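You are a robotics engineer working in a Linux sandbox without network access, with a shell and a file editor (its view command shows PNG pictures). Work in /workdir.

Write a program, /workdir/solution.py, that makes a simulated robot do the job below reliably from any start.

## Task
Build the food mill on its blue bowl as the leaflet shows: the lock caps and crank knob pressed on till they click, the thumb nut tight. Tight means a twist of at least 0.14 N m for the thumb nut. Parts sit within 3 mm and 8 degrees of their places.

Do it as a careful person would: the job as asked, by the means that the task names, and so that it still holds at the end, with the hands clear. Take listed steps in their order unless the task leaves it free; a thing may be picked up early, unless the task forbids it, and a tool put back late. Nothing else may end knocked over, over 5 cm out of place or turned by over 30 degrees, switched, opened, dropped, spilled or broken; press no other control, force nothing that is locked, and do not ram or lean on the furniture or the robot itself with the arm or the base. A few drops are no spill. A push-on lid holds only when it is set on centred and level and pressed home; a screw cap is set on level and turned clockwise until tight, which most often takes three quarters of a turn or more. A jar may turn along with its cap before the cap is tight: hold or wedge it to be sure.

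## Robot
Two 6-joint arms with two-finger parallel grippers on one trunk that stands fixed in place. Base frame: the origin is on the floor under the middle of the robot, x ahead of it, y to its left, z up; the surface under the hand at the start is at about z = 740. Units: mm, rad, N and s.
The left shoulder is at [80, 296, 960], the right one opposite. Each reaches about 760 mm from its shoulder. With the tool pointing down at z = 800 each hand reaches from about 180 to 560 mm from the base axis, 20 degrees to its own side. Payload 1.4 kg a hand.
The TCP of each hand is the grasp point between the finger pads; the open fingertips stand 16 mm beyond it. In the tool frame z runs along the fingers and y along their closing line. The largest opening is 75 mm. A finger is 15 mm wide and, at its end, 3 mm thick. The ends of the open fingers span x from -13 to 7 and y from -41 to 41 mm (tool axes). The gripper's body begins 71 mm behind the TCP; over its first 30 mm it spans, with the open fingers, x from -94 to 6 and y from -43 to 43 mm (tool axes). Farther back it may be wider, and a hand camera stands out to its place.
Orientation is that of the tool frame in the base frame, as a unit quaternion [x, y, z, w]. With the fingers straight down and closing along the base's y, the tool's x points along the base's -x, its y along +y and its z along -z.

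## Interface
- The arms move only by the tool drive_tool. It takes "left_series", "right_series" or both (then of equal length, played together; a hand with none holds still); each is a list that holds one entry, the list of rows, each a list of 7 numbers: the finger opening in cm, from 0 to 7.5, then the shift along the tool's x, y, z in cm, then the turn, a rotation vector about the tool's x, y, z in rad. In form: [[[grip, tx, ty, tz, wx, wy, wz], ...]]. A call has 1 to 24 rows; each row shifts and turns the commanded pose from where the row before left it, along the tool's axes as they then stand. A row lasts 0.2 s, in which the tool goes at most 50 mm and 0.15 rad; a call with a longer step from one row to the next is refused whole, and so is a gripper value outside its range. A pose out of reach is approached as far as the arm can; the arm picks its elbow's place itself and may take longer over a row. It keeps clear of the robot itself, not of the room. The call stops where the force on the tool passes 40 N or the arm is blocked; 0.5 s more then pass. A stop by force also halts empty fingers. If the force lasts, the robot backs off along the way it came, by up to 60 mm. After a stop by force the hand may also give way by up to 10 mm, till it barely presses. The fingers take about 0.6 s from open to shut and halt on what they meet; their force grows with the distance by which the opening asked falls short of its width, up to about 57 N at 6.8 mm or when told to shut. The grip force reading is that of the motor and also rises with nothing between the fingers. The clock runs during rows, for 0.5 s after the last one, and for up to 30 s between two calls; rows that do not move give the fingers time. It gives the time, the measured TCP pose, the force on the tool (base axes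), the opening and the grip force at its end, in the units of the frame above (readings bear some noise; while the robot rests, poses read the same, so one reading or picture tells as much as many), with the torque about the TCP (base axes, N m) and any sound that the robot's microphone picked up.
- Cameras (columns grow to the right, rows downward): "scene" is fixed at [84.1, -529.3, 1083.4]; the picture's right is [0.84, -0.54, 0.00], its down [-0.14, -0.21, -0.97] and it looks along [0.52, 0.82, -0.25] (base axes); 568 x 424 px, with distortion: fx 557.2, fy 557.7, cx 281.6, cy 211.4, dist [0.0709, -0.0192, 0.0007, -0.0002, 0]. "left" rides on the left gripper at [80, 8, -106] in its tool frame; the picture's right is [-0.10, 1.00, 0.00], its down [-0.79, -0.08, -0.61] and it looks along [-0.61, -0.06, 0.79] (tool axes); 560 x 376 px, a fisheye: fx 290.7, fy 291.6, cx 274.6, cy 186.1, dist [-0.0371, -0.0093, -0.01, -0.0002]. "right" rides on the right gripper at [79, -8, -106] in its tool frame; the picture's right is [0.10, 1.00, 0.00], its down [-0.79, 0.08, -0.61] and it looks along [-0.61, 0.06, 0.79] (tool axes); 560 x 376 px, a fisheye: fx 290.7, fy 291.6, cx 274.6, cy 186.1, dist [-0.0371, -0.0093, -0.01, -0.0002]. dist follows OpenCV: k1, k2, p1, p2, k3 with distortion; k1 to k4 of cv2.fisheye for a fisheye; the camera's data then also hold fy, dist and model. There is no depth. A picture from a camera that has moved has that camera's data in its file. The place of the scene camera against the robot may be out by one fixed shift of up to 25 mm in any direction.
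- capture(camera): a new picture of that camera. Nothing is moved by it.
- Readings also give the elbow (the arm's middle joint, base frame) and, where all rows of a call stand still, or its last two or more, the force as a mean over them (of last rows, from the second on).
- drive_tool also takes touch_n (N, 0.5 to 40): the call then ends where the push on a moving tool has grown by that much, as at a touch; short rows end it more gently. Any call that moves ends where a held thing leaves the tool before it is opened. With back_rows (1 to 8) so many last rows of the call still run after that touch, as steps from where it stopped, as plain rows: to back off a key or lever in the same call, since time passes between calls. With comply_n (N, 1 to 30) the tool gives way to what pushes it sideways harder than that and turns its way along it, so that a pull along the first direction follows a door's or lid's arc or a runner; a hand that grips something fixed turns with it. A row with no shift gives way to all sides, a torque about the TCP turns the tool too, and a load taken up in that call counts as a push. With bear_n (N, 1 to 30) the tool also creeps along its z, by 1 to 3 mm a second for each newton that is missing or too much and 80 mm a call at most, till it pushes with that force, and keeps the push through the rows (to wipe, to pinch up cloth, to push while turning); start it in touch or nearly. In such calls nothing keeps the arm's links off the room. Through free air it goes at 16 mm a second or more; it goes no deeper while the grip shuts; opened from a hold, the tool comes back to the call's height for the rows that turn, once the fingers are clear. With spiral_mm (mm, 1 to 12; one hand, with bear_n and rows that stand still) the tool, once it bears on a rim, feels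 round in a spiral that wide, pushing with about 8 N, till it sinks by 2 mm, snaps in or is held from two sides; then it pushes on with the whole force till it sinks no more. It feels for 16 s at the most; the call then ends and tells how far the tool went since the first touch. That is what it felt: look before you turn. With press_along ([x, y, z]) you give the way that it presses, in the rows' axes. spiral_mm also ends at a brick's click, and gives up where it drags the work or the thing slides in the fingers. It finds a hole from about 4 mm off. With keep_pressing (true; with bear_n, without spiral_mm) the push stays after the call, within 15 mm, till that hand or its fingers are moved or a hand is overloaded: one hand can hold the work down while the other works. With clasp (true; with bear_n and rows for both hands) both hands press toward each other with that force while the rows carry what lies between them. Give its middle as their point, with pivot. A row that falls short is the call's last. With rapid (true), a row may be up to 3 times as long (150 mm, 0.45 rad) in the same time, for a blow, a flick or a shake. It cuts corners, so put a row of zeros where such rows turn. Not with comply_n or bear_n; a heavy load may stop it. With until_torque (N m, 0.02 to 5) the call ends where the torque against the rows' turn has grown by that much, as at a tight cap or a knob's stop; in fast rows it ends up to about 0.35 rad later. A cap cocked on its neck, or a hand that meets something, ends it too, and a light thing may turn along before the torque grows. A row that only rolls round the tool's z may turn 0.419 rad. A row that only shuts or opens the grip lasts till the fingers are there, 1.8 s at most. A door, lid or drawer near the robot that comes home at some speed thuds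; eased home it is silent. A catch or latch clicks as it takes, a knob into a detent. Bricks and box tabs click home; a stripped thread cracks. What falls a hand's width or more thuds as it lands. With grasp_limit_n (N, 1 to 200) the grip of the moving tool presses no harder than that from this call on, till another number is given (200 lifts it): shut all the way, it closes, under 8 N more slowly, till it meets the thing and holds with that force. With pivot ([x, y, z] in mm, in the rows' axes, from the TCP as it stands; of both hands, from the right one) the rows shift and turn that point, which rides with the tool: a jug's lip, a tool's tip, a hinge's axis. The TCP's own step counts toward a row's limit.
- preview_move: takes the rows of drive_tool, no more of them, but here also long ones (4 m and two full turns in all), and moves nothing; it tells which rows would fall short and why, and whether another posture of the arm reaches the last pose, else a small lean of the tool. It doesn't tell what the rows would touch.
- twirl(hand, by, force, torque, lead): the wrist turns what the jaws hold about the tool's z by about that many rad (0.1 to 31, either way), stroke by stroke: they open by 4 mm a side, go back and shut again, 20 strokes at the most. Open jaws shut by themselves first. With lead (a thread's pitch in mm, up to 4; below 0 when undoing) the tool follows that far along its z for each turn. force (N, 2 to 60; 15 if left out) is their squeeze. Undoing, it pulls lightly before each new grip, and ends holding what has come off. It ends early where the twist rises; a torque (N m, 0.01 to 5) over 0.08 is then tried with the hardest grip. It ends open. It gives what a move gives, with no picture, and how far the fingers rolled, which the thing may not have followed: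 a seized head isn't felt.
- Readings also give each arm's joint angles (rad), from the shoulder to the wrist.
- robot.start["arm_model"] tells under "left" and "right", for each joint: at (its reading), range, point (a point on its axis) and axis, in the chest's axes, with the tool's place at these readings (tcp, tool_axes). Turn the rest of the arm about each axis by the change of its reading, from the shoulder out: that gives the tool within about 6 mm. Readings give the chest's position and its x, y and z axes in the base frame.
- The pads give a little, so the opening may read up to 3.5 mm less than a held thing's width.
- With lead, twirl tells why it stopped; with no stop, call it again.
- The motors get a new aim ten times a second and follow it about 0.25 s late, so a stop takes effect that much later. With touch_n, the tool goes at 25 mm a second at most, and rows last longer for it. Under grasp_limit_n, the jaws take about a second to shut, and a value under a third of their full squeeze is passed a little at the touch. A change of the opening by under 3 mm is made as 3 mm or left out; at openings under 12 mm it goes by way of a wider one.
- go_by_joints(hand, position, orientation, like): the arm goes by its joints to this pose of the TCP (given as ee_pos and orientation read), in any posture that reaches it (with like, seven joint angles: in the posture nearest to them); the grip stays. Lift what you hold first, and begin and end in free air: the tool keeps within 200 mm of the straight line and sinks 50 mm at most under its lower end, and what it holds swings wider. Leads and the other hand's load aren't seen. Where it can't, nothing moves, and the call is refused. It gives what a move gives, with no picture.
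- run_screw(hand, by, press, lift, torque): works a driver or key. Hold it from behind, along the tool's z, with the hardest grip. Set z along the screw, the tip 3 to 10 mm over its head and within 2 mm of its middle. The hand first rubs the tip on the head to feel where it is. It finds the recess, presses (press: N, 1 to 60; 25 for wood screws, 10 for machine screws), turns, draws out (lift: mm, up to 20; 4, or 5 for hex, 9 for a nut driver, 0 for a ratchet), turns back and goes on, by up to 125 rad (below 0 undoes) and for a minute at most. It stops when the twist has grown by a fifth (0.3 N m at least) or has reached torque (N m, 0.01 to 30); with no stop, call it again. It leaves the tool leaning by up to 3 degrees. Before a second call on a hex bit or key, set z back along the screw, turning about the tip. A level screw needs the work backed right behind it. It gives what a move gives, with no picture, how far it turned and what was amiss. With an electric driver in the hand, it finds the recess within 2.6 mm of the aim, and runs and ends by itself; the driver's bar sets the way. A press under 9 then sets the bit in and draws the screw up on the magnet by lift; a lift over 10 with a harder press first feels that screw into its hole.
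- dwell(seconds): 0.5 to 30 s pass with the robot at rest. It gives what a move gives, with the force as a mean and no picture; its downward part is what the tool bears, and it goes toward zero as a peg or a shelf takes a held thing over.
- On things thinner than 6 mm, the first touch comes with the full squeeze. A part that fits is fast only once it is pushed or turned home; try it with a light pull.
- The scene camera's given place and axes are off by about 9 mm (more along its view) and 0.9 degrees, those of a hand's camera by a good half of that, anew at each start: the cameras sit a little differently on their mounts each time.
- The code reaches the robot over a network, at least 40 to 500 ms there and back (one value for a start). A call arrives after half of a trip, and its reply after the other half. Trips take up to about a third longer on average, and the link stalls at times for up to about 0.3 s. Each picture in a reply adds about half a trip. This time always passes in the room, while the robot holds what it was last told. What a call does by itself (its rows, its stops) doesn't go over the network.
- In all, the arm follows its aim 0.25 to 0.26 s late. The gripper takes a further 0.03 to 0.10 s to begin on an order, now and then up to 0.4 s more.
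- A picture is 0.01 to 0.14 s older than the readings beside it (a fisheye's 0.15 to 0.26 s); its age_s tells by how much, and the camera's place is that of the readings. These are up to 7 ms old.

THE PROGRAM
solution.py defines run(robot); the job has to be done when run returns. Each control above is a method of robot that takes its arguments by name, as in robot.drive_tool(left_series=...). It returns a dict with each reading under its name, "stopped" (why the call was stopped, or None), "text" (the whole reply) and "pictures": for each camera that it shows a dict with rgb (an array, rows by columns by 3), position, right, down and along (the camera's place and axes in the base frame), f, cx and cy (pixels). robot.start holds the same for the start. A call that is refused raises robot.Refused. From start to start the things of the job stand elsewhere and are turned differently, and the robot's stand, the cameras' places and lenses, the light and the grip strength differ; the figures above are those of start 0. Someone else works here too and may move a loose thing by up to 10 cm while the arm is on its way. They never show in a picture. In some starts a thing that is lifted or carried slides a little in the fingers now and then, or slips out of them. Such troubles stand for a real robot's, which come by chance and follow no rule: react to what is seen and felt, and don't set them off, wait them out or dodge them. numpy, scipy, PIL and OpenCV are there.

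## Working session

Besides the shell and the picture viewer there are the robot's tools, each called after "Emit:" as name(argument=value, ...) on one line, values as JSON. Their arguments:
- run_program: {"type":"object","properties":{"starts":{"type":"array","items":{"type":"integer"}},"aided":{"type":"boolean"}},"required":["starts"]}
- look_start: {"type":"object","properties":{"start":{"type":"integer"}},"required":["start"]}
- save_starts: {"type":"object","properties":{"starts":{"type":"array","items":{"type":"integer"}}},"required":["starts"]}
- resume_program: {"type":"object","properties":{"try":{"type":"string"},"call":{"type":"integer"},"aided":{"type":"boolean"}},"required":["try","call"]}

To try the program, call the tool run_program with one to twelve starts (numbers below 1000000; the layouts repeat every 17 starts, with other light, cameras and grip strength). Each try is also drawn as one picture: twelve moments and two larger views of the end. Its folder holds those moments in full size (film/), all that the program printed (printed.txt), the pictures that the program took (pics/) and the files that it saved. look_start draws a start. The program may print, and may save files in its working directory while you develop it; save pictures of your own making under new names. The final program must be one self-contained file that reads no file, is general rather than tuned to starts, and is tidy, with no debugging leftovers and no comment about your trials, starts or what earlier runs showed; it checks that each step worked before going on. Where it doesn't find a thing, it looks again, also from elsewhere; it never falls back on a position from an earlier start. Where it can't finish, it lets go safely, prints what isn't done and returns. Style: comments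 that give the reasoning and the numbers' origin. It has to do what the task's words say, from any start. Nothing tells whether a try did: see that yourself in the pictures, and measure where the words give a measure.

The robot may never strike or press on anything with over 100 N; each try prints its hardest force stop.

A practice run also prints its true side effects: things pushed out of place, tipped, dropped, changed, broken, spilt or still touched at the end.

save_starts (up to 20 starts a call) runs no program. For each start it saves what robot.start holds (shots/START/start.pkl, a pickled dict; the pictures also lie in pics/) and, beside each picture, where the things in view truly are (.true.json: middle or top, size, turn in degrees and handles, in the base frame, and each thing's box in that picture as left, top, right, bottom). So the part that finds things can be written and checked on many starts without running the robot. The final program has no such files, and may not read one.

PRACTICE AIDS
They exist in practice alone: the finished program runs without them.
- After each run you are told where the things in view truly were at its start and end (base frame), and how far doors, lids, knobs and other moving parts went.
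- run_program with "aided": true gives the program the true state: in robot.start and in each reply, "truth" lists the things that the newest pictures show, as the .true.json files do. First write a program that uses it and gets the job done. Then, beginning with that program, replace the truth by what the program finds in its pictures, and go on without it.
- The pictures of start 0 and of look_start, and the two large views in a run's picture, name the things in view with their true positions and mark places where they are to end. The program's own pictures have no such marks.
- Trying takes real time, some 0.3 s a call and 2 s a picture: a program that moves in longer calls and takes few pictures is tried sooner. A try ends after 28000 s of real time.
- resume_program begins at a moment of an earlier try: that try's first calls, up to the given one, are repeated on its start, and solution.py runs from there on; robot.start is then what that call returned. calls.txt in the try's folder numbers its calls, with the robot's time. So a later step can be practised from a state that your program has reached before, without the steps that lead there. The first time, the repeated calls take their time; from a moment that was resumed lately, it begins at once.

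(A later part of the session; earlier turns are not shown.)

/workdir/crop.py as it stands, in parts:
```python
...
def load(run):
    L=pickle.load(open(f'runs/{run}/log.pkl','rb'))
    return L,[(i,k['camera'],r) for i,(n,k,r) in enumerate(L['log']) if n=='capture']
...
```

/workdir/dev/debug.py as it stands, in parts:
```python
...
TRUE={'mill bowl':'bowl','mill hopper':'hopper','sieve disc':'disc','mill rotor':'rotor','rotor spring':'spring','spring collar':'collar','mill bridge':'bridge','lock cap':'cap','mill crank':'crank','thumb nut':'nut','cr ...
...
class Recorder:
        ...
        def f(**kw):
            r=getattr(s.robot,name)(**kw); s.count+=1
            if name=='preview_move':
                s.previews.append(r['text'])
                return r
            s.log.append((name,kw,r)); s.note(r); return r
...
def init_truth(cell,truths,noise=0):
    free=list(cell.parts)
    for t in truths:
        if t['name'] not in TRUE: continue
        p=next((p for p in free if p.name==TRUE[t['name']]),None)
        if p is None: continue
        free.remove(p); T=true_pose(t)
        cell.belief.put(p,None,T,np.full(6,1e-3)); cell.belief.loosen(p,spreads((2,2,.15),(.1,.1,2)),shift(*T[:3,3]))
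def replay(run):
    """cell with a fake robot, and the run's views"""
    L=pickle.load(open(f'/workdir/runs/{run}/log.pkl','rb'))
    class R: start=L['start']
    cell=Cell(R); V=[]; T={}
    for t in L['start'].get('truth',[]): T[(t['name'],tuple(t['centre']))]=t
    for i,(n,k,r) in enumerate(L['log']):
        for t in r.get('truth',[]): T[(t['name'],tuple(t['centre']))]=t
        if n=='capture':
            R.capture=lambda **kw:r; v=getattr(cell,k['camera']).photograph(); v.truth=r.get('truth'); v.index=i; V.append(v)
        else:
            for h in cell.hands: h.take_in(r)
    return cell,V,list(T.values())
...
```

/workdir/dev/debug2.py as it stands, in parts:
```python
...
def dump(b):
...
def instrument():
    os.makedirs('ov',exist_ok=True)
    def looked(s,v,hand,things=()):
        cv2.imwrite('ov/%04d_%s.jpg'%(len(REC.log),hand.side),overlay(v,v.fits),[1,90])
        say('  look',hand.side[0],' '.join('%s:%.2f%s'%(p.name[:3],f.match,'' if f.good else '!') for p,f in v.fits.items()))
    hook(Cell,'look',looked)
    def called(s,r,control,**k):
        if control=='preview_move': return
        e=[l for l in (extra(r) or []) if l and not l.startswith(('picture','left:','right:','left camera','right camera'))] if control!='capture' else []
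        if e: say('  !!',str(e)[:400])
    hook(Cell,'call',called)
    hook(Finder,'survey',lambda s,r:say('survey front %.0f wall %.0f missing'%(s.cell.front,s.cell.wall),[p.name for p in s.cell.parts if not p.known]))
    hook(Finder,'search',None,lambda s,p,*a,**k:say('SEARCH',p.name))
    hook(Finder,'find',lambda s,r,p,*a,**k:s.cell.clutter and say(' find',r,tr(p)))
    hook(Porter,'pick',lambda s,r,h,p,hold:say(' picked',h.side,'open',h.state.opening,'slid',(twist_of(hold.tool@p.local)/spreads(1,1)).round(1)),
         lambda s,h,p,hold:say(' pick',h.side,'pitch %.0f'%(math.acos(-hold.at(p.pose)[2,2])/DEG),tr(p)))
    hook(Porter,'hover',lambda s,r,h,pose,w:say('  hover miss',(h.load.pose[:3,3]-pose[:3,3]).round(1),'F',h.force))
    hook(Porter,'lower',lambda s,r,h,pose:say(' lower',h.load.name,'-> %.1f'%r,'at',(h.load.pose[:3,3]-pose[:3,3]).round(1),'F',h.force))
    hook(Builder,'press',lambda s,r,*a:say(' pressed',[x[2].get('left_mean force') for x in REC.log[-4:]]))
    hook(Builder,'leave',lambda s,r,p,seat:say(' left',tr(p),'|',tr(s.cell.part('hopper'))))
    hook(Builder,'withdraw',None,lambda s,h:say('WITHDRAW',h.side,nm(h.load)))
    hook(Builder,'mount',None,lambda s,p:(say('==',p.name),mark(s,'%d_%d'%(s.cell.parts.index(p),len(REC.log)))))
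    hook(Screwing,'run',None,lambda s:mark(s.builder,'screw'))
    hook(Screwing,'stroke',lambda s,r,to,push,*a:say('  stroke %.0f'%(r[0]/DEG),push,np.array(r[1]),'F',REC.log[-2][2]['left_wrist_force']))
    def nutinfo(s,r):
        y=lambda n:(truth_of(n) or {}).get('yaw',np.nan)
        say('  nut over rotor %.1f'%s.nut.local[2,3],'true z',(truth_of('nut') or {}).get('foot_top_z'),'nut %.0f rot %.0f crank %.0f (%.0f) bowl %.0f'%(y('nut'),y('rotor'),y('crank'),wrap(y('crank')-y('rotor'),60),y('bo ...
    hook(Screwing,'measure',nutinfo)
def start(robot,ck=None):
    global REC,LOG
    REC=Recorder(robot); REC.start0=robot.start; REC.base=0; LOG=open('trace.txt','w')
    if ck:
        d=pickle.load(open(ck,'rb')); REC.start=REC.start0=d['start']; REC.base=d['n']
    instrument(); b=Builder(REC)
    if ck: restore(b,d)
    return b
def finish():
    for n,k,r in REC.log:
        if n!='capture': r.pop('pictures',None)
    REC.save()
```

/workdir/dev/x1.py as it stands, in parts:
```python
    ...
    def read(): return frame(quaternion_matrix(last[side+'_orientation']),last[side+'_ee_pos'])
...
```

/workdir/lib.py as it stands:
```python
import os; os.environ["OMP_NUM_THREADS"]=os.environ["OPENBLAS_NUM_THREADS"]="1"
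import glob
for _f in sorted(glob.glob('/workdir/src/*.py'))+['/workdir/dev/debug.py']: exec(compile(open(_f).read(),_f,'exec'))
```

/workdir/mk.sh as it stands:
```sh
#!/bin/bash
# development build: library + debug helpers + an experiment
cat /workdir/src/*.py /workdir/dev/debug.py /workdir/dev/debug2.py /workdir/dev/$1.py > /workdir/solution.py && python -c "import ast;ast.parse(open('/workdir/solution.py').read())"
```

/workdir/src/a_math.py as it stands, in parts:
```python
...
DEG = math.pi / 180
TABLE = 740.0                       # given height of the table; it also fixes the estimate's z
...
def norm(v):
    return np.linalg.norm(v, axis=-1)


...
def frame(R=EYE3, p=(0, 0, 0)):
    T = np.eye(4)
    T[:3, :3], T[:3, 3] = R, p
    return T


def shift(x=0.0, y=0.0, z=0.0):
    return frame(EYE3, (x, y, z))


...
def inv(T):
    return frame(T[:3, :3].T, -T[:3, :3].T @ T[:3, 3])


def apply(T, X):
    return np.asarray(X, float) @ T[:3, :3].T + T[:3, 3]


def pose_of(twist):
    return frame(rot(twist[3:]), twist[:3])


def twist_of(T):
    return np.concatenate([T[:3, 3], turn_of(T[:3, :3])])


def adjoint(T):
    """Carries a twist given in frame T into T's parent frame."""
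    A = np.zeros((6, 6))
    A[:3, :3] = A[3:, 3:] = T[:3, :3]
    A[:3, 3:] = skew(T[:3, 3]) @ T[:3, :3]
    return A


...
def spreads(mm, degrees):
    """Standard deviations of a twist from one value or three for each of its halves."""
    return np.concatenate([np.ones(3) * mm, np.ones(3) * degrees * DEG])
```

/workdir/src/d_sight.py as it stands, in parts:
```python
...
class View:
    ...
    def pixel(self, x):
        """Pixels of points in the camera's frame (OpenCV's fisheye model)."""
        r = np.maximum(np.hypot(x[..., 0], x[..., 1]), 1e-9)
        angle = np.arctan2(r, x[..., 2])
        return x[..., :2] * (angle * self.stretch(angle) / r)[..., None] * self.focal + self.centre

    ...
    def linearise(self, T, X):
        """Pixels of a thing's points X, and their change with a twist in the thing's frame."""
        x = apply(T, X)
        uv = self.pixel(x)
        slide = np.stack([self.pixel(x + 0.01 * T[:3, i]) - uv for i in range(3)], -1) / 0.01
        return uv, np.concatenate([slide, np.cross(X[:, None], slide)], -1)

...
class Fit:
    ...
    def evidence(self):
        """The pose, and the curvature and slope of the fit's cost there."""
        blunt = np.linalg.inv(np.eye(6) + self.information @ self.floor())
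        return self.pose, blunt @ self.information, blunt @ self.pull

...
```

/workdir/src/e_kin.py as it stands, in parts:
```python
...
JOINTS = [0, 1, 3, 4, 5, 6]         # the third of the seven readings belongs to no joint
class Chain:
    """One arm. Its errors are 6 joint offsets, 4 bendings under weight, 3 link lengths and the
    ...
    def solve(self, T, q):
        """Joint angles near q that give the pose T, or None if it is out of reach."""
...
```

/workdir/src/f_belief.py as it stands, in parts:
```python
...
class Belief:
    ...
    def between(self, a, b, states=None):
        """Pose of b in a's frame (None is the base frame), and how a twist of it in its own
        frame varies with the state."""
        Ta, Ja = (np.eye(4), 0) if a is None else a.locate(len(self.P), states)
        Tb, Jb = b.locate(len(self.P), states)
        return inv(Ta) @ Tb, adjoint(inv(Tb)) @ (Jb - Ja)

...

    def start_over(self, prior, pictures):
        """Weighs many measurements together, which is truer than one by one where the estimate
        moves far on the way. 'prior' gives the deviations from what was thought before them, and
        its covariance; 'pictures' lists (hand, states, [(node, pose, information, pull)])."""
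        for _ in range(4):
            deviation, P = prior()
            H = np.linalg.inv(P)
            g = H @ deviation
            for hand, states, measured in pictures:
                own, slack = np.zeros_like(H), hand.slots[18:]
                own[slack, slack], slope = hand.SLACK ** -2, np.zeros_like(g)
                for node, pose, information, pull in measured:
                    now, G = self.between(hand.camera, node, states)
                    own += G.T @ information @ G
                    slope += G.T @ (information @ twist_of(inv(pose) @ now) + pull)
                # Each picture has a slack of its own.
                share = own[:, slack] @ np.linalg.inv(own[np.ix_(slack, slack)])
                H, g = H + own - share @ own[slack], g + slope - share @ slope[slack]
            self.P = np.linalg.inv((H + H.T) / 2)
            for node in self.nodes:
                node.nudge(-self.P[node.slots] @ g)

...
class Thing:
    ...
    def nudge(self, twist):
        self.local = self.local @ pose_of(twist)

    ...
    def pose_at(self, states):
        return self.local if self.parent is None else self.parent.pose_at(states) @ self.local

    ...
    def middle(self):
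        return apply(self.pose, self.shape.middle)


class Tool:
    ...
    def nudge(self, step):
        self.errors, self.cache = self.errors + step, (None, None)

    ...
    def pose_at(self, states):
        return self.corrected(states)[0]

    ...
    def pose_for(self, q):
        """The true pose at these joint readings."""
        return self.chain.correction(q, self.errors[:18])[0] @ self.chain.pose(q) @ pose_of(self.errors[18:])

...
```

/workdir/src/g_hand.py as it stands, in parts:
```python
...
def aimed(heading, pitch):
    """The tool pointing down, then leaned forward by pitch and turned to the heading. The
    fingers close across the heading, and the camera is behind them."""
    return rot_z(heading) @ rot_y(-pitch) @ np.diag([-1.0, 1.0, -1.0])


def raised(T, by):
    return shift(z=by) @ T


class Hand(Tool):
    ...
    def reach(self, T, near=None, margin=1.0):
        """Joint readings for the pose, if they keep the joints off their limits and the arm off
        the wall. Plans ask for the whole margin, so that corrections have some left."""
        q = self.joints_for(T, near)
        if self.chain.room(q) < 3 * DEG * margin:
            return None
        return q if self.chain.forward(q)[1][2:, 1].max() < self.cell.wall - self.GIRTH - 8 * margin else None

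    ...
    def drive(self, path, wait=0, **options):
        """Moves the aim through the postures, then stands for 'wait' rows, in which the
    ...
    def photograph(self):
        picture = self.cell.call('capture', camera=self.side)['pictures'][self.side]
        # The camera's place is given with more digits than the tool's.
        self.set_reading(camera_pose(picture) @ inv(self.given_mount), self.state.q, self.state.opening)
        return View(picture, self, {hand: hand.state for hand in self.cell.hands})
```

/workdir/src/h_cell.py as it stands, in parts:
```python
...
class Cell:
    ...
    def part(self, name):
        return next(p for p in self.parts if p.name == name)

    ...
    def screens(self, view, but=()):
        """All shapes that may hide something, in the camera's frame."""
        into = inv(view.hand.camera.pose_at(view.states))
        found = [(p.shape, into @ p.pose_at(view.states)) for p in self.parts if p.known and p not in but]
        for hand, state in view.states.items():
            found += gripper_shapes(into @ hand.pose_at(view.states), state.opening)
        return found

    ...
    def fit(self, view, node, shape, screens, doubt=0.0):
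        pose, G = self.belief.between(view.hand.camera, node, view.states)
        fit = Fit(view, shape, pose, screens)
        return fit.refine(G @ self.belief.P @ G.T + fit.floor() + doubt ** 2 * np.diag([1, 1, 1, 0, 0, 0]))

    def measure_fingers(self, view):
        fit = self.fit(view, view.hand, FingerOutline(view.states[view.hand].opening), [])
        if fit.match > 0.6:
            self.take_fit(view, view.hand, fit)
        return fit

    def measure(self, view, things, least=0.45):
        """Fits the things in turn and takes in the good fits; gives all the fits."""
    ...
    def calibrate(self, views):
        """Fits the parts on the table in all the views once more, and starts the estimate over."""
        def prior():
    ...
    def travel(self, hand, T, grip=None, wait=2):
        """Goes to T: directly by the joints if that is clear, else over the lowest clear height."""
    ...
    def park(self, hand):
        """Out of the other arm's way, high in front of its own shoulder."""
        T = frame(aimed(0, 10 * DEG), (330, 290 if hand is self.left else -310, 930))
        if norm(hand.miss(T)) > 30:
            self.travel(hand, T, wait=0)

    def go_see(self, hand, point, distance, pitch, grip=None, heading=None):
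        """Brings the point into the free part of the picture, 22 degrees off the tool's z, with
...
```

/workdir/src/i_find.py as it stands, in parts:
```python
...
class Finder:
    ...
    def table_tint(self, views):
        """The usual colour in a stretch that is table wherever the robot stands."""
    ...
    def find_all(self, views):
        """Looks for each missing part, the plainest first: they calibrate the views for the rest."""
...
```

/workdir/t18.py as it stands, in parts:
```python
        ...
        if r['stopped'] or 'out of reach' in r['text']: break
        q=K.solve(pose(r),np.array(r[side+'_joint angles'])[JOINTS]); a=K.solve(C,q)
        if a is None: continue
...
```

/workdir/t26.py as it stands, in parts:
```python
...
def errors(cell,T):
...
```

```bash
cd /workdir; cat > t37.py <<'E'
from lib import *
# per-view camera error against the truth
run=sys.argv[1]; cell,V,T=replay(run); F=Finder(cell); S=V[:8]; last=int(sys.argv[2])
for v in S: cell.measure_fingers(v)
for h in cell.hands: F.table_tints[h]=F.table_tint([v for v in S if v.hand is h])
F.find_all(S); cell.calibrate(S)
V=[v for v in V if v.index<last]
for k in range(2):
    for v in V[8:]:
        for p in cell.parts:
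            pass
    cell.calibrate(V)
L=pickle.load(open(f'runs/{run}/log.pkl','rb'))['log']
for v in V:
    h=v.hand; H=np.zeros((6,6)); g=np.zeros(6); n=0
    for p in cell.parts:
        w=cell.fit(v,p,p.shape,cell.screens(v,[p]),6)
        if w.match>.65 and w.seen>.5 and w.scale<1.8:
            t=min([t for t in T if TRUE.get(t['name'])==p.name],key=lambda t:norm(t['centre']-p.middle))
            P=shift(*(t['centre']-p.middle)*(1,1,0))@p.pose
            pose,info,pull=w.evidence(); Tr=v.states[h].read; C=h.camera.local; 
            T0=h.pose_at(v.states); now=inv(T0@C)@P; G=-adjoint(inv(inv(T0)@P)); H+=G.T@info@G; g+=G.T@(info@twist_of(inv(pose)@now)+pull); n+=1
    d=-np.linalg.solve(H,g); true=T0@pose_of(d); q=v.states[h].q
    print(v.index,h.side[0],n,'q',(q/DEG).round(0),'pitch %.0f'%(math.atan2(np.hypot(*Tr[:2,2]),-Tr[2,2])/DEG),'err',(twist_of(inv(Tr)@true)/spreads(1,1)).round(1),'res',(d/spreads(1,1)).round(1),'F',L[v.index-1][2].get(h.side+'_mean force'))
for h in cell.hands: print('  ',h.side[0],(h.errors[:10]/DEG).round(1),h.errors[10:16].round(1),(h.errors[16:18]/DEG).round(1))
E
python t37.py 025_start38 31
```

```text
2 l 7 q [  5.  13. 104.  68.  90.   2.] pitch 5 err [-0.1 -4.4 -1.5  2.4 -6.2 -0.4] res [14.2  1.4  0.9 -0.4 -0.4 -1.3] F [0.04, 0.29, 0.75]
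4 l 8 q [ 3. 39. 67. 64. 90.  2.] pitch 10 err [ 0.6 -1.5 -7.7  2.3 -5.9 -0.1] res [13.   4.1 -3.  -0.4 -0.3 -1. ] F [-1.48, 0.23, 0.07]
6 l 8 q [22. 49. 50. 71. 90.  1.] pitch 10 err [-1.7 -7.2 -7.3  2.3 -6.   0.2] res [ 9.3  2.2 -2.3 -0.2 -0.4 -0.8] F [-3.61, 1.09, -1.11]
8 l 9 q [36. 26. 87. 72. 90.  1.] pitch 5 err [ -3.3 -12.6   1.1   2.2  -6.1  -0.1] res [11.  -0.5  2.8 -0.1 -0.3 -1. ] F [1.65, -1.57, 0.13]
11 r 2 q [26. 19. 97. 69. 90.  1.] pitch 5 err [-0.2 -1.7 -2.8 -0.7  1.7  4.2] res [ 1.6  8.3  2.9  0.  -0.2 -0.7] F [-1.55, -0.6, -0.5]
13 r 8 q [18. 46. 52. 71. 90.  1.] pitch 11 err [ 1.3 -2.7 -2.8 -0.3  2.3  3.8] res [ 3.2 10.4 -0.8  0.1 -0.  -1. ] F [-3.61, -1.11, -0.67]
15 r 9 q [35. 47. 55. 61. 90.  1.] pitch 18 err [ 4.7 -6.1  0.3 -0.2  2.4  3.7] res [ 3.3 10.7  0.8 -0.1 -0.1 -1. ] F [3.33, 2.85, 0.93]
17 r 8 q [51. 32. 75. 70. 90.  2.] pitch 3 err [ 3.7 -6.2 -2.1 -0.3  2.6  3.8] res [ 1.1  9.3  0.7  0.1  0.2 -1. ] F [1.54, 2.63, 0.23]
20 l 5 q [-21.  25.  90.  75.  91.   3.] pitch 10 err [-3.6  6.7 -1.   2.8 -6.2 -0.5] res [12.9  8.   0.2 -0.3 -0.3 -1.3] F [-1.92, -0.2, -0.37]
22 l 5 q [-14.  32.  79.  64.  92.   2.] pitch 4 err [-2.2  4.6 -5.7  2.6 -5.5 -0.2] res [12.4  7.  -2.3 -0.4  0.1 -0.9] F [-2.58, -0.71, -0.59]
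24 l 9 q [12. 52. 55. 63. 92.  1.] pitch 10 err [ 3.  -2.8 -6.9  2.3 -5.8 -0.3] res [14.7  4.3 -2.4 -0.3 -0.2 -1.1] F [-4.35, 0.55, -0.07]
26 l 1 q [-6. 59. 40. 63. 93.  2.] pitch 18 err [ 4845.   1989.2 -1486.4   -56.7     1.3  -153.4] res [ 4711.3  1851.  -2032.   -773.5   -13.2 -1806.5] F [-1.16, 0.83, 0.44]
28 l 5 q [ -5.  42.  84.  33.  79. -70.] pitch 23 err [  1.6   1.6 -13.2  -4.6  -3.9   0.7] res [ 11.8 -11.   -6.7  -0.5   0.3  -1.3] F [3.63, 0.55, -0.66]
30 l 4 q [ -6.  46.  83.  30.  78. -71.] pitch 24 err [ -0.5   1.9 -13.7  -4.4  -3.8   1. ] res [  9.5 -10.7  -7.   -0.3   0.4  -1. ] F [-2.13, -0.11, 0.32]
   l [ 0.2  1.2 -1.3 -5.  -2.6 -0.6 -0.  -0.   0.8  1.1] [ -1.3   0.5  -3.4 -11.4   3.6   2.5] [ 0.  -0.5]
   r [-1.5 -0.  -0.8  2.2 -1.   3.3  0.1  0.1  0.4 -0. ] [-0.2  0.6 -0.8 11.4 -3.6  0.9] [-0.2 -0.5]
```

```bash
cd /workdir; cat > t38.py <<'E'
from lib import *
Chain.SPREAD=np.array([1.0*DEG]+[2.2*DEG]*5+[0.15*DEG,0.2*DEG,0.5*DEG,1.0*DEG]+[1.5]*3+[25.,25.,25.]+[0.5*DEG,0.8*DEG])
def anchored(cell,V,T):
    B=cell.belief; so=B.start_over
    def start_over(prior,pics):
        def pr():
            d,P=prior()
            for p in cell.parts:
                if not p.known: continue
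                t=min([t for t in T if TRUE.get(t['name'])==p.name]+[dict(centre=np.zeros(3))],key=lambda t:norm(t['centre']-p.middle))
                if norm(t['centre']-p.middle)>30: continue
                A=adjoint(inv(p.pose)@shift(*p.middle)); d[p.slots]=A@np.r_[(p.middle-t['centre'])*(1,1,0),0,0,0]; A=A*spreads((.6,.6,.15),(.1,.1,8)); P[np.ix_(p.slots,p.slots)]=A@A.T
            return d,P
        so(pr,pics)
    B.start_over=start_over; cell.calibrate(V); cell.calibrate(V); B.start_over=so
for run in sys.argv[1:]:
    cell,V,T=replay(run); F=Finder(cell); V=[v for v in V if v.index<31]; S=V[:8]
    for v in S: cell.measure_fingers(v)
    for h in cell.hands: F.table_tints[h]=F.table_tint([v for v in S if v.hand is h])
    F.find_all(S); cell.calibrate(S)
    for v in V[8:12]:
        p=cell.part('bowl'); pose,G=cell.belief.between(v.hand.camera,p,v.states); C=G@cell.belief.P@G.T; w=cell.fit(v,p,p.shape,cell.screens(v,[p]),6)
        uv,J=v.linearise(pose,p.shape.middle[None]); print('   view',v.index,(v.pixel(apply(w.pose,p.shape.middle))-uv[0]).round(1),np.sqrt(np.diag(J[0]@C@J[0].T)).round(1))
    anchored(cell,V,T)
    for h in cell.hands:
        q0=np.array(cell.robot.start[h.side+'_joint angles'])[JOINTS]; qs=[q0]+[v.states[h].q for v in V if v.hand is h][:4]
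        print(run[-2:],h.side[0],(h.errors[:6]/DEG).round(1),'foot',h.errors[13:16].round(0),'tcp err',' '.join(str(np.int32((h.pose_for(q)[:3,3]-h.chain.pose(q)[:3,3]).round())) for q in qs))
E
(python t38.py 025_start38 023_start17 023_start18 023_start19 023_start20 > v/o1.txt &  python t38.py 023_start21 023_start22 023_start23 023_start24 024_start28 024_start29 > v/o2.txt; wait); cat v/o1.txt v/o2.txt
```

```text
   view 20 [-1.1 -1.9] [0.8 1.1]
   view 22 [0.1 0.4] [0.7 0.8]
   view 24 [-0.3  5.6] [0.8 0.9]
   view 26 [-0.3  8.2] [0.9 1.1]
38 l [-0.9  1.3 -1.4 -5.2 -2.6 -0.6] foot [-25.   2.   4.] tcp err [ -4 -12   5] [ 1 -3  2] [-2  1  8] [-5 -6  7] [ -5 -14   1]
38 r [-0.4  0.  -0.8  2.2 -1.1  3.3] foot [10. -3.  2.] tcp err [ 2 -5  4] [ 1 -4  5] [-1 -4  2] [ 0 -8 -1] [ 2 -9  2]
17 l [ 0.7 -0.2 -0.8  1.3  2.   1.4] foot [ 3.  0. -2.] tcp err [-1  2  3] [0 1 3] [-1 -1  3] [-2  1  3] [2 2 3]
17 r [ 0.4 -0.  -0.9  2.3  0.7  3.9] foot [10. -2. -2.] tcp err [1 3 5] [ 2 -3  3] [-2 -1  1] [-2 -5 -3] [ 1 -7 -1]
18 l [-0.7  1.2 -1.8  1.  -2.4 -1.2] foot [-2.  2. -3.] tcp err [-2 -2  3] [2 0 4] [-1  2  5] [-1  1  4] [ 0 -2  2]
18 r [ 0.1 -0.7 -0.1  1.  -0.7 -0.9] foot [ 8. -1.  2.] tcp err [2 3 5] [ 1 -3  4] [ 0 -2  1] [ 0 -5 -2] [ 2 -7  0]
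19 l [ 0.1 -0.1 -1.2 -0.5  0.3 -0.9] foot [-8. -1. -2.] tcp err [-2 -2  3] [-1  3  3] [-1  1  5] [-1 -2  4] [ 0 -3  2]
19 r [ 0.2 -0.6 -0.5  1.2 -1.1 -3.7] foot [ 7. -0. -0.] tcp err [3 4 4] [ 2 -1  3] [-1  0  1] [-1 -3 -1] [ 1 -4  0]
20 l [-0.6  0.3 -1.6  0.8 -2.2  0.3] foot [-3.  4. -3.] tcp err [-3 -1  4] [2 1 3] [-1  2  4] [-2  1  3] [-1 -1  3]
20 r [ 0.5 -0.4 -0.8  1.7  1.8  1. ] foot [ 7.  3. -3.] tcp err [-1  4  6] [ 2 -1  4] [-1  0  2] [ 0 -2 -1] [ 3 -3  0]
21 l [-0.9 -0.9 -2.2 -2.8 -2.6 -0.7] foot [-23.   2. -10.] tcp err [-4 -6  3] [0 7 0] [-1  5  7] [-3 -3  7] [ -3 -10   0]
21 r [-0.4 -1.3 -0.7  2.9 -0.9  3.5] foot [12. -1. -4.] tcp err [ 1 -4  3] [ 1 -3  4] [-1 -3  2] [ 0 -8 -1] [ 2 -9  2]
22 l [-0.4 -0.4 -0.9  1.2 -1.5  7.9] foot [ 2.  8. -4.] tcp err [-2  0  3] [ 4 -1  4] [0 0 4] [-3  2  3] [-2  1  3]
22 r [ 0.7 -0.8 -1.  -0.2  1.7 -0.2] foot [-3.  2. -1.] tcp err [-2 -1  7] [1 2 4] [-2  3  4] [-3  4  2] [-1  4  1]
23 l [-0.3  0.6 -1.4  0.7 -1.2 -0.3] foot [-2.  2. -1.] tcp err [-2 -1  3] [2 1 4] [-1  1  4] [-2  1  3] [ 0 -1  3]
23 r [ 0.7  0.3 -1.8 -1.2  1.1 -0.5] foot [-12.  -2.  -2.] tcp err [-1  5  4] [1 4 3] [-2  3  4] [-4  6  4] [-4  9  2]
24 l [ 0.3  0.5 -0.9  2.8  1.1  0.7] foot [11. -1. -0.] tcp err [1 2 3] [ 2 -3  4] [-1 -2  1] [-1  2  2] [3 4 4]
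24 r [ 0.5 -0.7 -0.6  2.4  0.8  1.1] foot [10. -1. -3.] tcp err [ 2 -6  0] [ 2 -3  4] [-1 -1  3] [-1 -4 -1] [ 2 -6  0]
28 l [ 0.1  1.  -1.6  3.5 -0.2  1.8] foot [12.  2. -2.] tcp err [1 3 3] [ 3 -2  5] [-1 -2  3] [-2  4  2] [2 5 4]
28 r [ 0.   0.5 -1.   1.7 -0.2 -0.1] foot [ 6.  1. -1.] tcp err [ 1 -2  1] [ 2 -1  4] [-1 -1  2] [-1 -4 -1] [ 2 -4  0]
29 l [-0.1  1.4 -1.9  3.4  0.2 -3.2] foot [ 9. -2. -4.] tcp err [0 5 3] [ 0 -1  4] [-2  1  3] [-1  5  3] [3 4 4]
29 r [-0.3 -0.7 -0.8  2.2 -2.9 -1.7] foot [12. -5. -2.] tcp err [-2 -6  1] [ 1 -3  4] [-1 -3  1] [-1 -8 -3] [  1 -10  -2]
```

```bash
cd /workdir; cat > t39.py <<'E'
import sys; a=sys.argv[1:]; sys.argv=sys.argv[:1]
from t38 import *
run=a[0]; cell,V,T=replay(run); F=Finder(cell); V=[v for v in V if v.index<int(a[1])]; S=V[:8]
for v in S: cell.measure_fingers(v)
for h in cell.hands: F.table_tints[h]=F.table_tint([v for v in S if v.hand is h])
F.find_all(S); cell.calibrate(S); anchored(cell,V,T)
L=pickle.load(open(f'runs/{run}/log.pkl','rb'))['log']
for v in V:
    h=v.hand; s=''
    for p in cell.parts:
        w=cell.fit(v,p,p.shape,cell.screens(v,[p]),6); pose=cell.belief.between(v.hand.camera,p,v.states)[0]
        if w.match>.65 and w.seen>.5 and w.scale<1.8: s+=' %s%s'%(p.name[:2],(v.pixel(apply(w.pose,p.shape.middle))-v.pixel(apply(pose,p.shape.middle))).round(1))
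    r=L[v.index-1][2]; pic=L[v.index][2]['pictures'][h.side]
    print(v.index,h.side[0],'creep',(v.states[h].read[:3,3]-r[h.side+'_ee_pos']).round(1),'age',pic.get('age_s'),'F',r.get(h.side+'_mean force'),s.replace('  ',' '))
E
python t39.py 025_start38 31
```

```text
2 l creep [-0.1  0.1 -0.1] age 0.22 F [0.04, 0.29, 0.75]  ro[-0.4 0.5] co[-0.5 0.6] br[-0.3 0.3] ca[-0.5 0.7] cr[-0.5 1. ] kn[-0.3 0.2]
4 l creep [ 0.1  0.  -0.5] age 0.224 F [-1.48, 0.23, 0.07]  bo[ 0.9 -0.8] ro[ 0.3 -0.4] sp[ 0.7 -1.2] co[ 0.6 -0.7] ca[ 0.4 -0.5] ca[ 0.4 -0.8] nu[ 0.7 -0.8] kn[ 0.3 -0.7]
6 l creep [-1.   0.9 -1.3] age 0.225 F [-3.61, 1.09, -1.11]  bo[ 1. -3.5] di[ 0.5 -2.2] ro[ 0.2 -2.5] co[ 0.3 -3.1] br[ 0.1 -2.2] ca[ 0.4 -2.6] ca[ 0.4 -3.1] kn[ 0.4 -3. ]
8 l creep [ 0.   0.2 -0.3] age 0.226 F [1.65, -1.57, 0.13]  bo[-0.9 0.7] ro[-1.1 0.8] sp[-0.6 0.7] br[-1.  0.7] ca[-0.9 0.7] ca[-1.3 1.3] cr[-0.8 0.7] nu[-1.2 0.5] kn[-1.  0.7]
11 r creep [-0.1 -0.1 -0.3] age 0.201 F [-1.55, -0.6, -0.5]  ro[-0.3 -0. ] br[-0.2 -0.1]
13 r creep [-0.1  0.4 -0.5] age 0.198 F [-3.61, -1.11, -0.67]  bo[-0.2 -0.2] di[-0.1 -0.2] ro[-0.2 -0.4] co[-0.1 -0.4] ca[-0.1 -0.1] ca[-0.1 -0.2] nu[-0.1 -0.3] kn[-0.2 0.1]
15 r creep [ 0.1  0.1 -0.4] age 0.213 F [3.33, 2.85, 0.93]  bo[0.7 0.1] di[0.1 0.4] ro[0.2 0.6] sp[ 0.2 -0.2] co[0.5 0.2] ca[0.2 0.3] ca[0.4 0.1] cr[ 0.5 -0.1] nu[0.3 0.1] kn[0.3 0.3]
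17 r creep [-0.2 -0.2 -0.3] age 0.219 F [1.54, 2.63, 0.23]  di[ 0. -0.] ro[ 0.1 -0.2] co[-0.4 -0. ] br[0. 0.] ca[-0.1 0. ] ca[-0.1 0.2] cr[-0.2 0.2] nu[-0.3 0.1]
20 l creep [-0.7 -0.1 -0.3] age 0.205 F [-1.92, -0.2, -0.37]  bo[-0.4 -0.9] sp[-0.5 -0.9] co[-0.4 -0.9] cr[-0.1 -1.2]
22 l creep [-0.1  0.  -0.2] age 0.208 F [-2.58, -0.71, -0.59]  bo[ 0.8 -0.2] sp[ 0.9 -0.3] co[ 0.9 -0.2] cr[ 1.4 -0.6]
24 l creep [ 1.  -0.  -0.1] age 0.209 F [-4.35, 0.55, -0.07]  bo[0.4 1.8] di[0.7 0.9] ro[0.7 1.3] sp[0.7 1.9] co[0.8 1.7] ca[0.8 1.2] ca[0.8 1.6] nu[0.8 2. ] kn[0.6 1.3]
26 l creep [-0.   0.  -0.3] age 0.202 F [-1.16, 0.83, 0.44]  bo[0.1 3.2]
28 l creep [ 0.5 -0.2 -0.2] age 0.213 F [3.63, 0.55, -0.66]  bo[-0.6 1.3] sp[0.2 1.4] ca[-0.7 0.1] cr[-0.5 0.9] nu[-0.5 0.7]
30 l creep [ 0.5 -0.2 -0.2] age 0.204 F [-2.13, -0.11, 0.32]  sp[-0.8 -0.8] ca[-0.6 -0.6] cr[-1.1 -0.9] nu[-0.7 -0.4]
```

```bash
cd /workdir; cat > dev/x14.py <<'E'
def run(robot):
    b=start(robot); cell=b.cell; L,R=cell.hands
    try:
        cell.park(R)
        for x,y in ((340,280),(560,280),(560,110)):
            cell.go_see(L,np.array([x,y,TABLE]),310,(10 if x>450 else -5)*DEG,75)
        for k in range(3): L.photograph()
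        q=L.aim.copy()
        for j in (0,1,2,3,4):
            for sg in (1,-1):
                d=np.zeros(6); d[j]=sg*(4 if j in(1,2) else 10)*DEG
                L.drive([q+d],1); L.drive([q],6); L.photograph()
        for x,y in ((340,280),(340,0)):
            cell.go_see(L,np.array([x,y,TABLE]),310,-5*DEG,75); L.drive([q],2)
            for k in range(2): L.photograph()
            L.drive([],6); L.photograph()
    finally: finish()
E
./mk.sh x14
```

```text
(no output)
```

Emit:
run_program(starts=[38], aided=true)

```text
start 38: the program ran to its end; ended at 67 s after 60 calls; force stops 0; side effects: none; picture: runs/026_start38/film.png
truly, at the start (base frame, mm): mill bowl middle [561.0, 208.0, 771.0], turned -68.0 degrees; mill hopper middle [624.0, 386.0, 786.0], turned -79.0 degrees; sieve disc middle [636.0, -104.0, 754.0], turned 42.0 degrees; mill rotor middle [495.0, -54.0, 790.0], turned -135.0 degrees; rotor spring middle [502.0, 317.0, 750.0], turned 2.0 degrees; spring collar middle [494.0, 79.0, 745.0], turned -9.0 degrees; mill bridge middle [404.0, -101.0, 745.0], turned 137.0 degrees; mill crank middle [410.0, 323.0, 753.0], turned -44.0 degrees; lock cap middle [415.0, 51.0, 748.0], turned -160.0 degrees; lock cap middle [558.0, -2.0, 748.0], turned -54.0 degrees; thumb nut middle [465.0, 137.0, 751.0], turned -6.0 degrees; crank knob middle [512.0, 28.0, 751.0], turned 144.0 degrees; red tin lid middle [394.0, -235.0, 746.0], turned -91.0 degrees; annatto tin middle [479.0, -237.0, 764.0], turned -91.0 degrees; orange tin lid middle [393.0, -315.0, 746.0], turned -91.0 degrees; thyme tin middle [478.0, -317.0, 764.0], turned -91.0 degrees
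truly, at the end (base frame, mm): mill bowl middle [561.0, 208.0, 771.0], turned -68.0 degrees; mill hopper middle [624.0, 386.0, 786.0], turned -79.0 degrees; sieve disc middle [636.0, -104.0, 754.0], turned 42.0 degrees; mill rotor middle [495.0, -54.0, 790.0], turned -135.0 degrees; rotor spring middle [502.0, 317.0, 750.0], turned 2.0 degrees; spring collar middle [494.0, 79.0, 745.0], turned -9.0 degrees; mill bridge middle [404.0, -101.0, 745.0], turned 137.0 degrees; mill crank middle [410.0, 323.0, 753.0], turned -44.0 degrees; lock cap middle [415.0, 51.0, 748.0], turned -160.0 degrees; lock cap middle [558.0, -2.0, 748.0], turned -54.0 degrees; thumb nut middle [465.0, 137.0, 751.0], turned -6.0 degrees; crank knob middle [512.0, 28.0, 751.0], turned 144.0 degrees; orange tin lid middle [393.0, -315.0, 746.0], turned -91.0 degrees; red tin lid middle [394.0, -235.0, 746.0], turned -91.0 degrees; green tin lid middle [392.0, -395.0, 746.0], turned -91.0 degrees; thyme tin middle [478.0, -317.0, 764.0], turned -91.0 degrees
```

```bash
cd /workdir; cat > t40.py <<'E'
from lib import *
run=sys.argv[1]; cell,V,T=replay(run); init_truth(cell,T); L=pickle.load(open(f'runs/{run}/log.pkl','rb'))['log']
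h=cell.left; ref=V[2]; h.nudge(np.r_[np.array([-.9,1.3,-1.4,-5.2,-2.6,-.6])*DEG,np.zeros(7),-25,2,4,np.zeros(8)]); cell.measure_fingers(ref)
P=[cell.part(n) for n in('bowl','rotor','nut','collar','knob')]; print([f.match for f in cell.measure(ref,P).values()])
for v in V:
    d=[]
    for p in P:
        w=cell.fit(v,p,p.shape,cell.screens(v,[p]),5); pose=cell.belief.between(h.camera,p,v.states)[0]
        if w.match>.6: d.append(v.pixel(apply(w.pose,p.shape.middle))-v.pixel(apply(pose,p.shape.middle)))
    print(v.index,'dq',((v.states[h].q-ref.states[h].q)/DEG).round(2),'dp',(v.states[h].read[:3,3]-ref.states[h].read[:3,3]).round(1),'px',np.mean(d,0).round(2),np.std(d,0).round(1))
E
python t40.py 026_start38
```

```text
[0.8861860632896423, 0.8876270651817322, 0.9200000166893005, 0.9814814925193787, 0.7936508059501648]
4 dq [ 0.   -0.01  0.01 -0.01 -0.   -0.  ] dp [ 0. -0.  0.] px [ 0.13 -0.39] [0.1 0.7]
5 dq [0. 0. 0. 0. 0. 0.] dp [ 0. -0.  0.] px [ 0.02 -0.04] [0.  0.1]
6 dq [0. 0. 0. 0. 0. 0.] dp [0. 0. 0.] px [0.03 0.  ] [0. 0.]
9 dq [-0.06  0.19  0.01  0.68  0.27  0.17] dp [-2.5  2.2 -1.5] px [-2.78  0.65] [0.2 0.1]
12 dq [ 0.12 -0.25  0.9   0.39  0.31  0.17] dp [-4.7  1.7 -2. ] px [0.04 0.58] [0.7 0.2]
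15 dq [-0.01  0.47 -0.02  0.14  0.2   0.13] dp [-0.6  0.9 -3.6] px [-0.68  0.76] [0.2 0.2]
18 dq [-0.02  0.2  -0.41  0.42  0.2   0.12] dp [-0.1  0.7  0.2] px [-0.63 -0.1 ] [0.1 0.3]
21 dq [ 0.21  0.16 -0.11  0.34  0.27  0.24] dp [-1.5 -0.6 -0.8] px [-2.4   0.36] [0.2 0.1]
24 dq [ 0.18 -0.08  0.25  0.1   0.25  0.24] dp [-1.6 -0.4 -0.5] px [-2.24 -0.07] [0.2 0.1]
27 dq [ 0.12  0.11 -0.05  1.22  0.28  0.19] dp [-4.9  1.6 -0.6] px [-1.57  0.21] [0.1 0.2]
30 dq [-0.09  0.13  0.09  0.25  0.23  0.17] dp [-1.   1.7 -1.4] px [-0.37  0.37] [0.1 0.2]
33 dq [ 0.06 -0.16  0.76  0.01  0.73  0.18] dp [-2.1  2.5 -2.1] px [-2.28  0.42] [0.2 0.1]
36 dq [-0.01  0.04  0.14  0.23 -0.06  0.18] dp [-1.5  0.4 -0.9] px [-0.7  0.6] [0.1 0.1]
39 dq [ 0.01 -0.11  0.07  0.71 -0.03  0.19] dp [-3.1  0.9  0.6] px [-1.   -0.16] [0.1 0.1]
40 dq [ 0.02 -0.1   0.06  0.72 -0.02  0.19] dp [-3.1  0.9  0.6] px [-1.03 -0.12] [0.1 0.1]
42 dq [ 0.01 -0.13  0.13  0.7  -0.03  0.19] dp [-3.2  1.   0.4] px [-1.03 -0.06] [0.1 0.1]
45 dq [-0.19  0.   -0.16  1.09  0.24  0.51] dp [-3.1  3.2  0.7] px [-2.71  0.1 ] [0.2 0.2]
46 dq [-0.19  0.   -0.16  1.09  0.24  0.51] dp [-3.1  3.2  0.7] px [-2.68  0.12] [0.1 0.2]
48 dq [-0.18  0.03 -0.19  1.07  0.24  0.51] dp [-2.9  3.1  0.6] px [-2.66  0.03] [0.2 0.2]
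```

```bash
cd /workdir; cat > dev/x15.py <<'E'
def run(robot):
    b=start(robot); cell=b.cell; L,R=cell.hands
    try:
        cell.park(R)
        T=frame(aimed(-25*DEG,22*DEG),(450,130,900)); cell.travel(L,T,75); L.drive([],4)
        q=L.aim.copy(); tags=[]
        def shot(t): L.photograph(); tags.append(t)
        shot('first')
        for j in (0,4,5):
            e=np.eye(6)[j]*DEG; k=1 if j==0 else 2.5
            for a in (-1.0,0,0.25,0.5,0.75,1.0,0.75,0.5,0.25,0,-.25,-.5) if j==0 else (-1.2,0,0.6,1.2,0.6,0,-.6):
                L.drive([q+a*k*e],3); shot('j%d %.2f'%(j,a*k))
            L.drive([q],2)
        for dz in (3,6,9,12,15,0):
            p=L.reach(raised(L.pose_for(q),-dz),q); L.drive([p],2); shot('down %d'%dz)
        pickle.dump(tags,open('tags.pkl','wb'))
    finally: finish()
E
./mk.sh x15; cat > t40.py <<'E'
from lib import *
for run in sys.argv[1:]:
    cell,V,T=replay(run); init_truth(cell,T); tags=pickle.load(open(f'runs/{run}/tags.pkl','rb'))
    h=cell.left; ref=V[0]; h.slack_at=ref.states[h].q
    if run.endswith('38'): h.nudge(np.r_[np.array([-.9,1.3,-1.4,-5.2,-2.6,-.6])*DEG,np.zeros(7),-25,2,4,np.zeros(8)])
    cell.measure_fingers(ref)
    P=[cell.part(n) for n in('bowl','bridge','rotor','nut','collar','knob','disc')]; f=cell.measure(ref,P); P=[p for p in P if f[p].match>.6 and f[p].seen>.5]; print(run,[p.name for p in P])
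    for v,t in zip(V,tags):
        H=np.zeros((6,6)); g=np.zeros(6)
        for p in P:
            w=cell.fit(v,p,p.shape,cell.screens(v,[p]),3); pose,info,pull=w.evidence(); now,G=cell.belief.between(h.camera,p,v.states); G=G[:,h.slots[:6]]
            if w.match>.6: H+=G.T@info@G; g+=G.T@(info@twist_of(inv(pose)@now)+pull)
        d=-np.linalg.solve(H+np.diag(1/(np.array([.5,.02,.02,.3,.3,.3])*DEG)**2),g)
        if v is ref: d0=d
        dq=(v.states[h].q-ref.states[h].q)/DEG; lat=(h.chain.pose(v.states[h].q+d-d0)[:3,3]-v.states[h].read[:3,3])@v.states[h].read[:3,1]
        print('%-9s'%t,'dq',dq[[0,4,5]].round(2),'play',((d-d0)/DEG)[[0,3,4,5]].round(2),'lat %.1f'%lat)
E
```

```text
(no output)
```

Emit:
run_program(starts=[38,0], aided=true)

```text
start 38: the program ran to its end; ended at 69 s after 73 calls; force stops 0; side effects: none; picture: runs/027_start38/film.png
truly, at the start (base frame, mm): mill bowl middle [561.0, 208.0, 771.0], turned -68.0 degrees; mill hopper middle [624.0, 386.0, 786.0], turned -79.0 degrees; sieve disc middle [636.0, -104.0, 754.0], turned 42.0 degrees; mill rotor middle [495.0, -54.0, 790.0], turned -135.0 degrees; rotor spring middle [502.0, 317.0, 750.0], turned 2.0 degrees; spring collar middle [494.0, 79.0, 745.0], turned -9.0 degrees; mill bridge middle [404.0, -101.0, 745.0], turned 137.0 degrees; mill crank middle [410.0, 323.0, 753.0], turned -44.0 degrees; lock cap middle [415.0, 51.0, 748.0], turned -160.0 degrees; lock cap middle [558.0, -2.0, 748.0], turned -54.0 degrees; thumb nut middle [465.0, 137.0, 751.0], turned -6.0 degrees; crank knob middle [512.0, 28.0, 751.0], turned 144.0 degrees; red tin lid middle [394.0, -235.0, 746.0], turned -91.0 degrees; annatto tin middle [479.0, -237.0, 764.0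], turned -91.0 degrees; orange tin lid middle [393.0, -315.0, 746.0], turned -91.0 degrees; thyme tin middle [478.0, -317.0, 764.0], turned -91.0 degrees
truly, at the end (base frame, mm): mill bowl middle [561.0, 208.0, 771.0], turned -68.0 degrees; mill hopper middle [624.0, 386.0, 786.0], turned -79.0 degrees; sieve disc middle [636.0, -104.0, 754.0], turned 42.0 degrees; mill rotor middle [495.0, -54.0, 790.0], turned -135.0 degrees; rotor spring middle [502.0, 317.0, 750.0], turned 2.0 degrees; spring collar middle [494.0, 79.0, 745.0], turned -9.0 degrees; mill bridge middle [404.0, -101.0, 745.0], turned 137.0 degrees; mill crank middle [410.0, 323.0, 753.0], turned -44.0 degrees; lock cap middle [415.0, 51.0, 748.0], turned -160.0 degrees; lock cap middle [558.0, -2.0, 748.0], turned -54.0 degrees; thumb nut middle [465.0, 137.0, 751.0], turned -6.0 degrees; crank knob middle [512.0, 28.0, 751.0], turned 144.0 degrees; orange tin lid middle [393.0, -315.0, 746.0], turned -91.0 degrees; red tin lid middle [394.0, -235.0, 746.0], turned -91.0 degrees; green tin lid middle [392.0, -395.0, 746.0], turned -91.0 degrees; thyme tin middle [478.0, -317.0, 764.0], turned -91.0 degrees

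start 0: the program ran to its end; ended at 69 s after 73 calls; force stops 0; side effects: none; picture: runs/027_start0/film.png
truly, at the start (base frame, mm): mill bowl middle [525.0, 252.0, 771.0], turned -91.0 degrees; mill hopper middle [553.0, 457.0, 786.0], turned -79.0 degrees; sieve disc middle [614.0, -77.0, 754.0], turned -123.0 degrees; mill rotor middle [570.0, 109.0, 790.0], turned -51.0 degrees; rotor spring middle [348.0, 419.0, 750.0], turned 7.0 degrees; spring collar middle [342.0, 238.0, 745.0], turned -31.0 degrees; mill bridge middle [449.0, -15.0, 745.0], turned 49.0 degrees; mill crank middle [382.0, 536.0, 753.0], turned 162.0 degrees; lock cap middle [413.0, 94.0, 748.0], turned 126.0 degrees; lock cap middle [384.0, 294.0, 748.0], turned 119.0 degrees; thumb nut middle [409.0, 190.0, 751.0], turned 179.0 degrees; crank knob middle [300.0, 105.0, 751.0], turned -149.0 degrees; red tin lid middle [324.0, -165.0, 746.0], turned -91.0 degrees; annatto tin middle [409.0, -166.0, 764.0], turned -91.0 degrees; orange tin lid middle [322.0, -245.0, 746.0], turned -91.0 degrees; thyme tin middle [407.0, -246.0, 764.0], turned -91.0 degrees
truly, at the end (base frame, mm): mill bowl middle [525.0, 252.0, 771.0], turned -91.0 degrees; mill hopper middle [553.0, 457.0, 786.0], turned -79.0 degrees; sieve disc middle [614.0, -77.0, 754.0], turned -123.0 degrees; mill rotor middle [570.0, 109.0, 790.0], turned -51.0 degrees; rotor spring middle [348.0, 419.0, 750.0], turned 7.0 degrees; spring collar middle [342.0, 238.0, 745.0], turned -31.0 degrees; mill bridge middle [449.0, -15.0, 745.0], turned 49.0 degrees; mill crank middle [382.0, 536.0, 753.0], turned 162.0 degrees; lock cap middle [413.0, 94.0, 748.0], turned 126.0 degrees; lock cap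 middle [384.0, 294.0, 748.0], turned 119.0 degrees; thumb nut middle [409.0, 190.0, 751.0], turned 179.0 degrees; crank knob middle [300.0, 105.0, 751.0], turned -149.0 degrees; green tin lid middle [321.0, -324.0, 746.0], turned -91.0 degrees; chili tin middle [406.0, -326.0, 764.0], turned -91.0 degrees; orange tin lid middle [322.0, -245.0, 746.0], turned -91.0 degrees; thyme tin middle [407.0, -246.0, 764.0], turned -91.0 degrees
```

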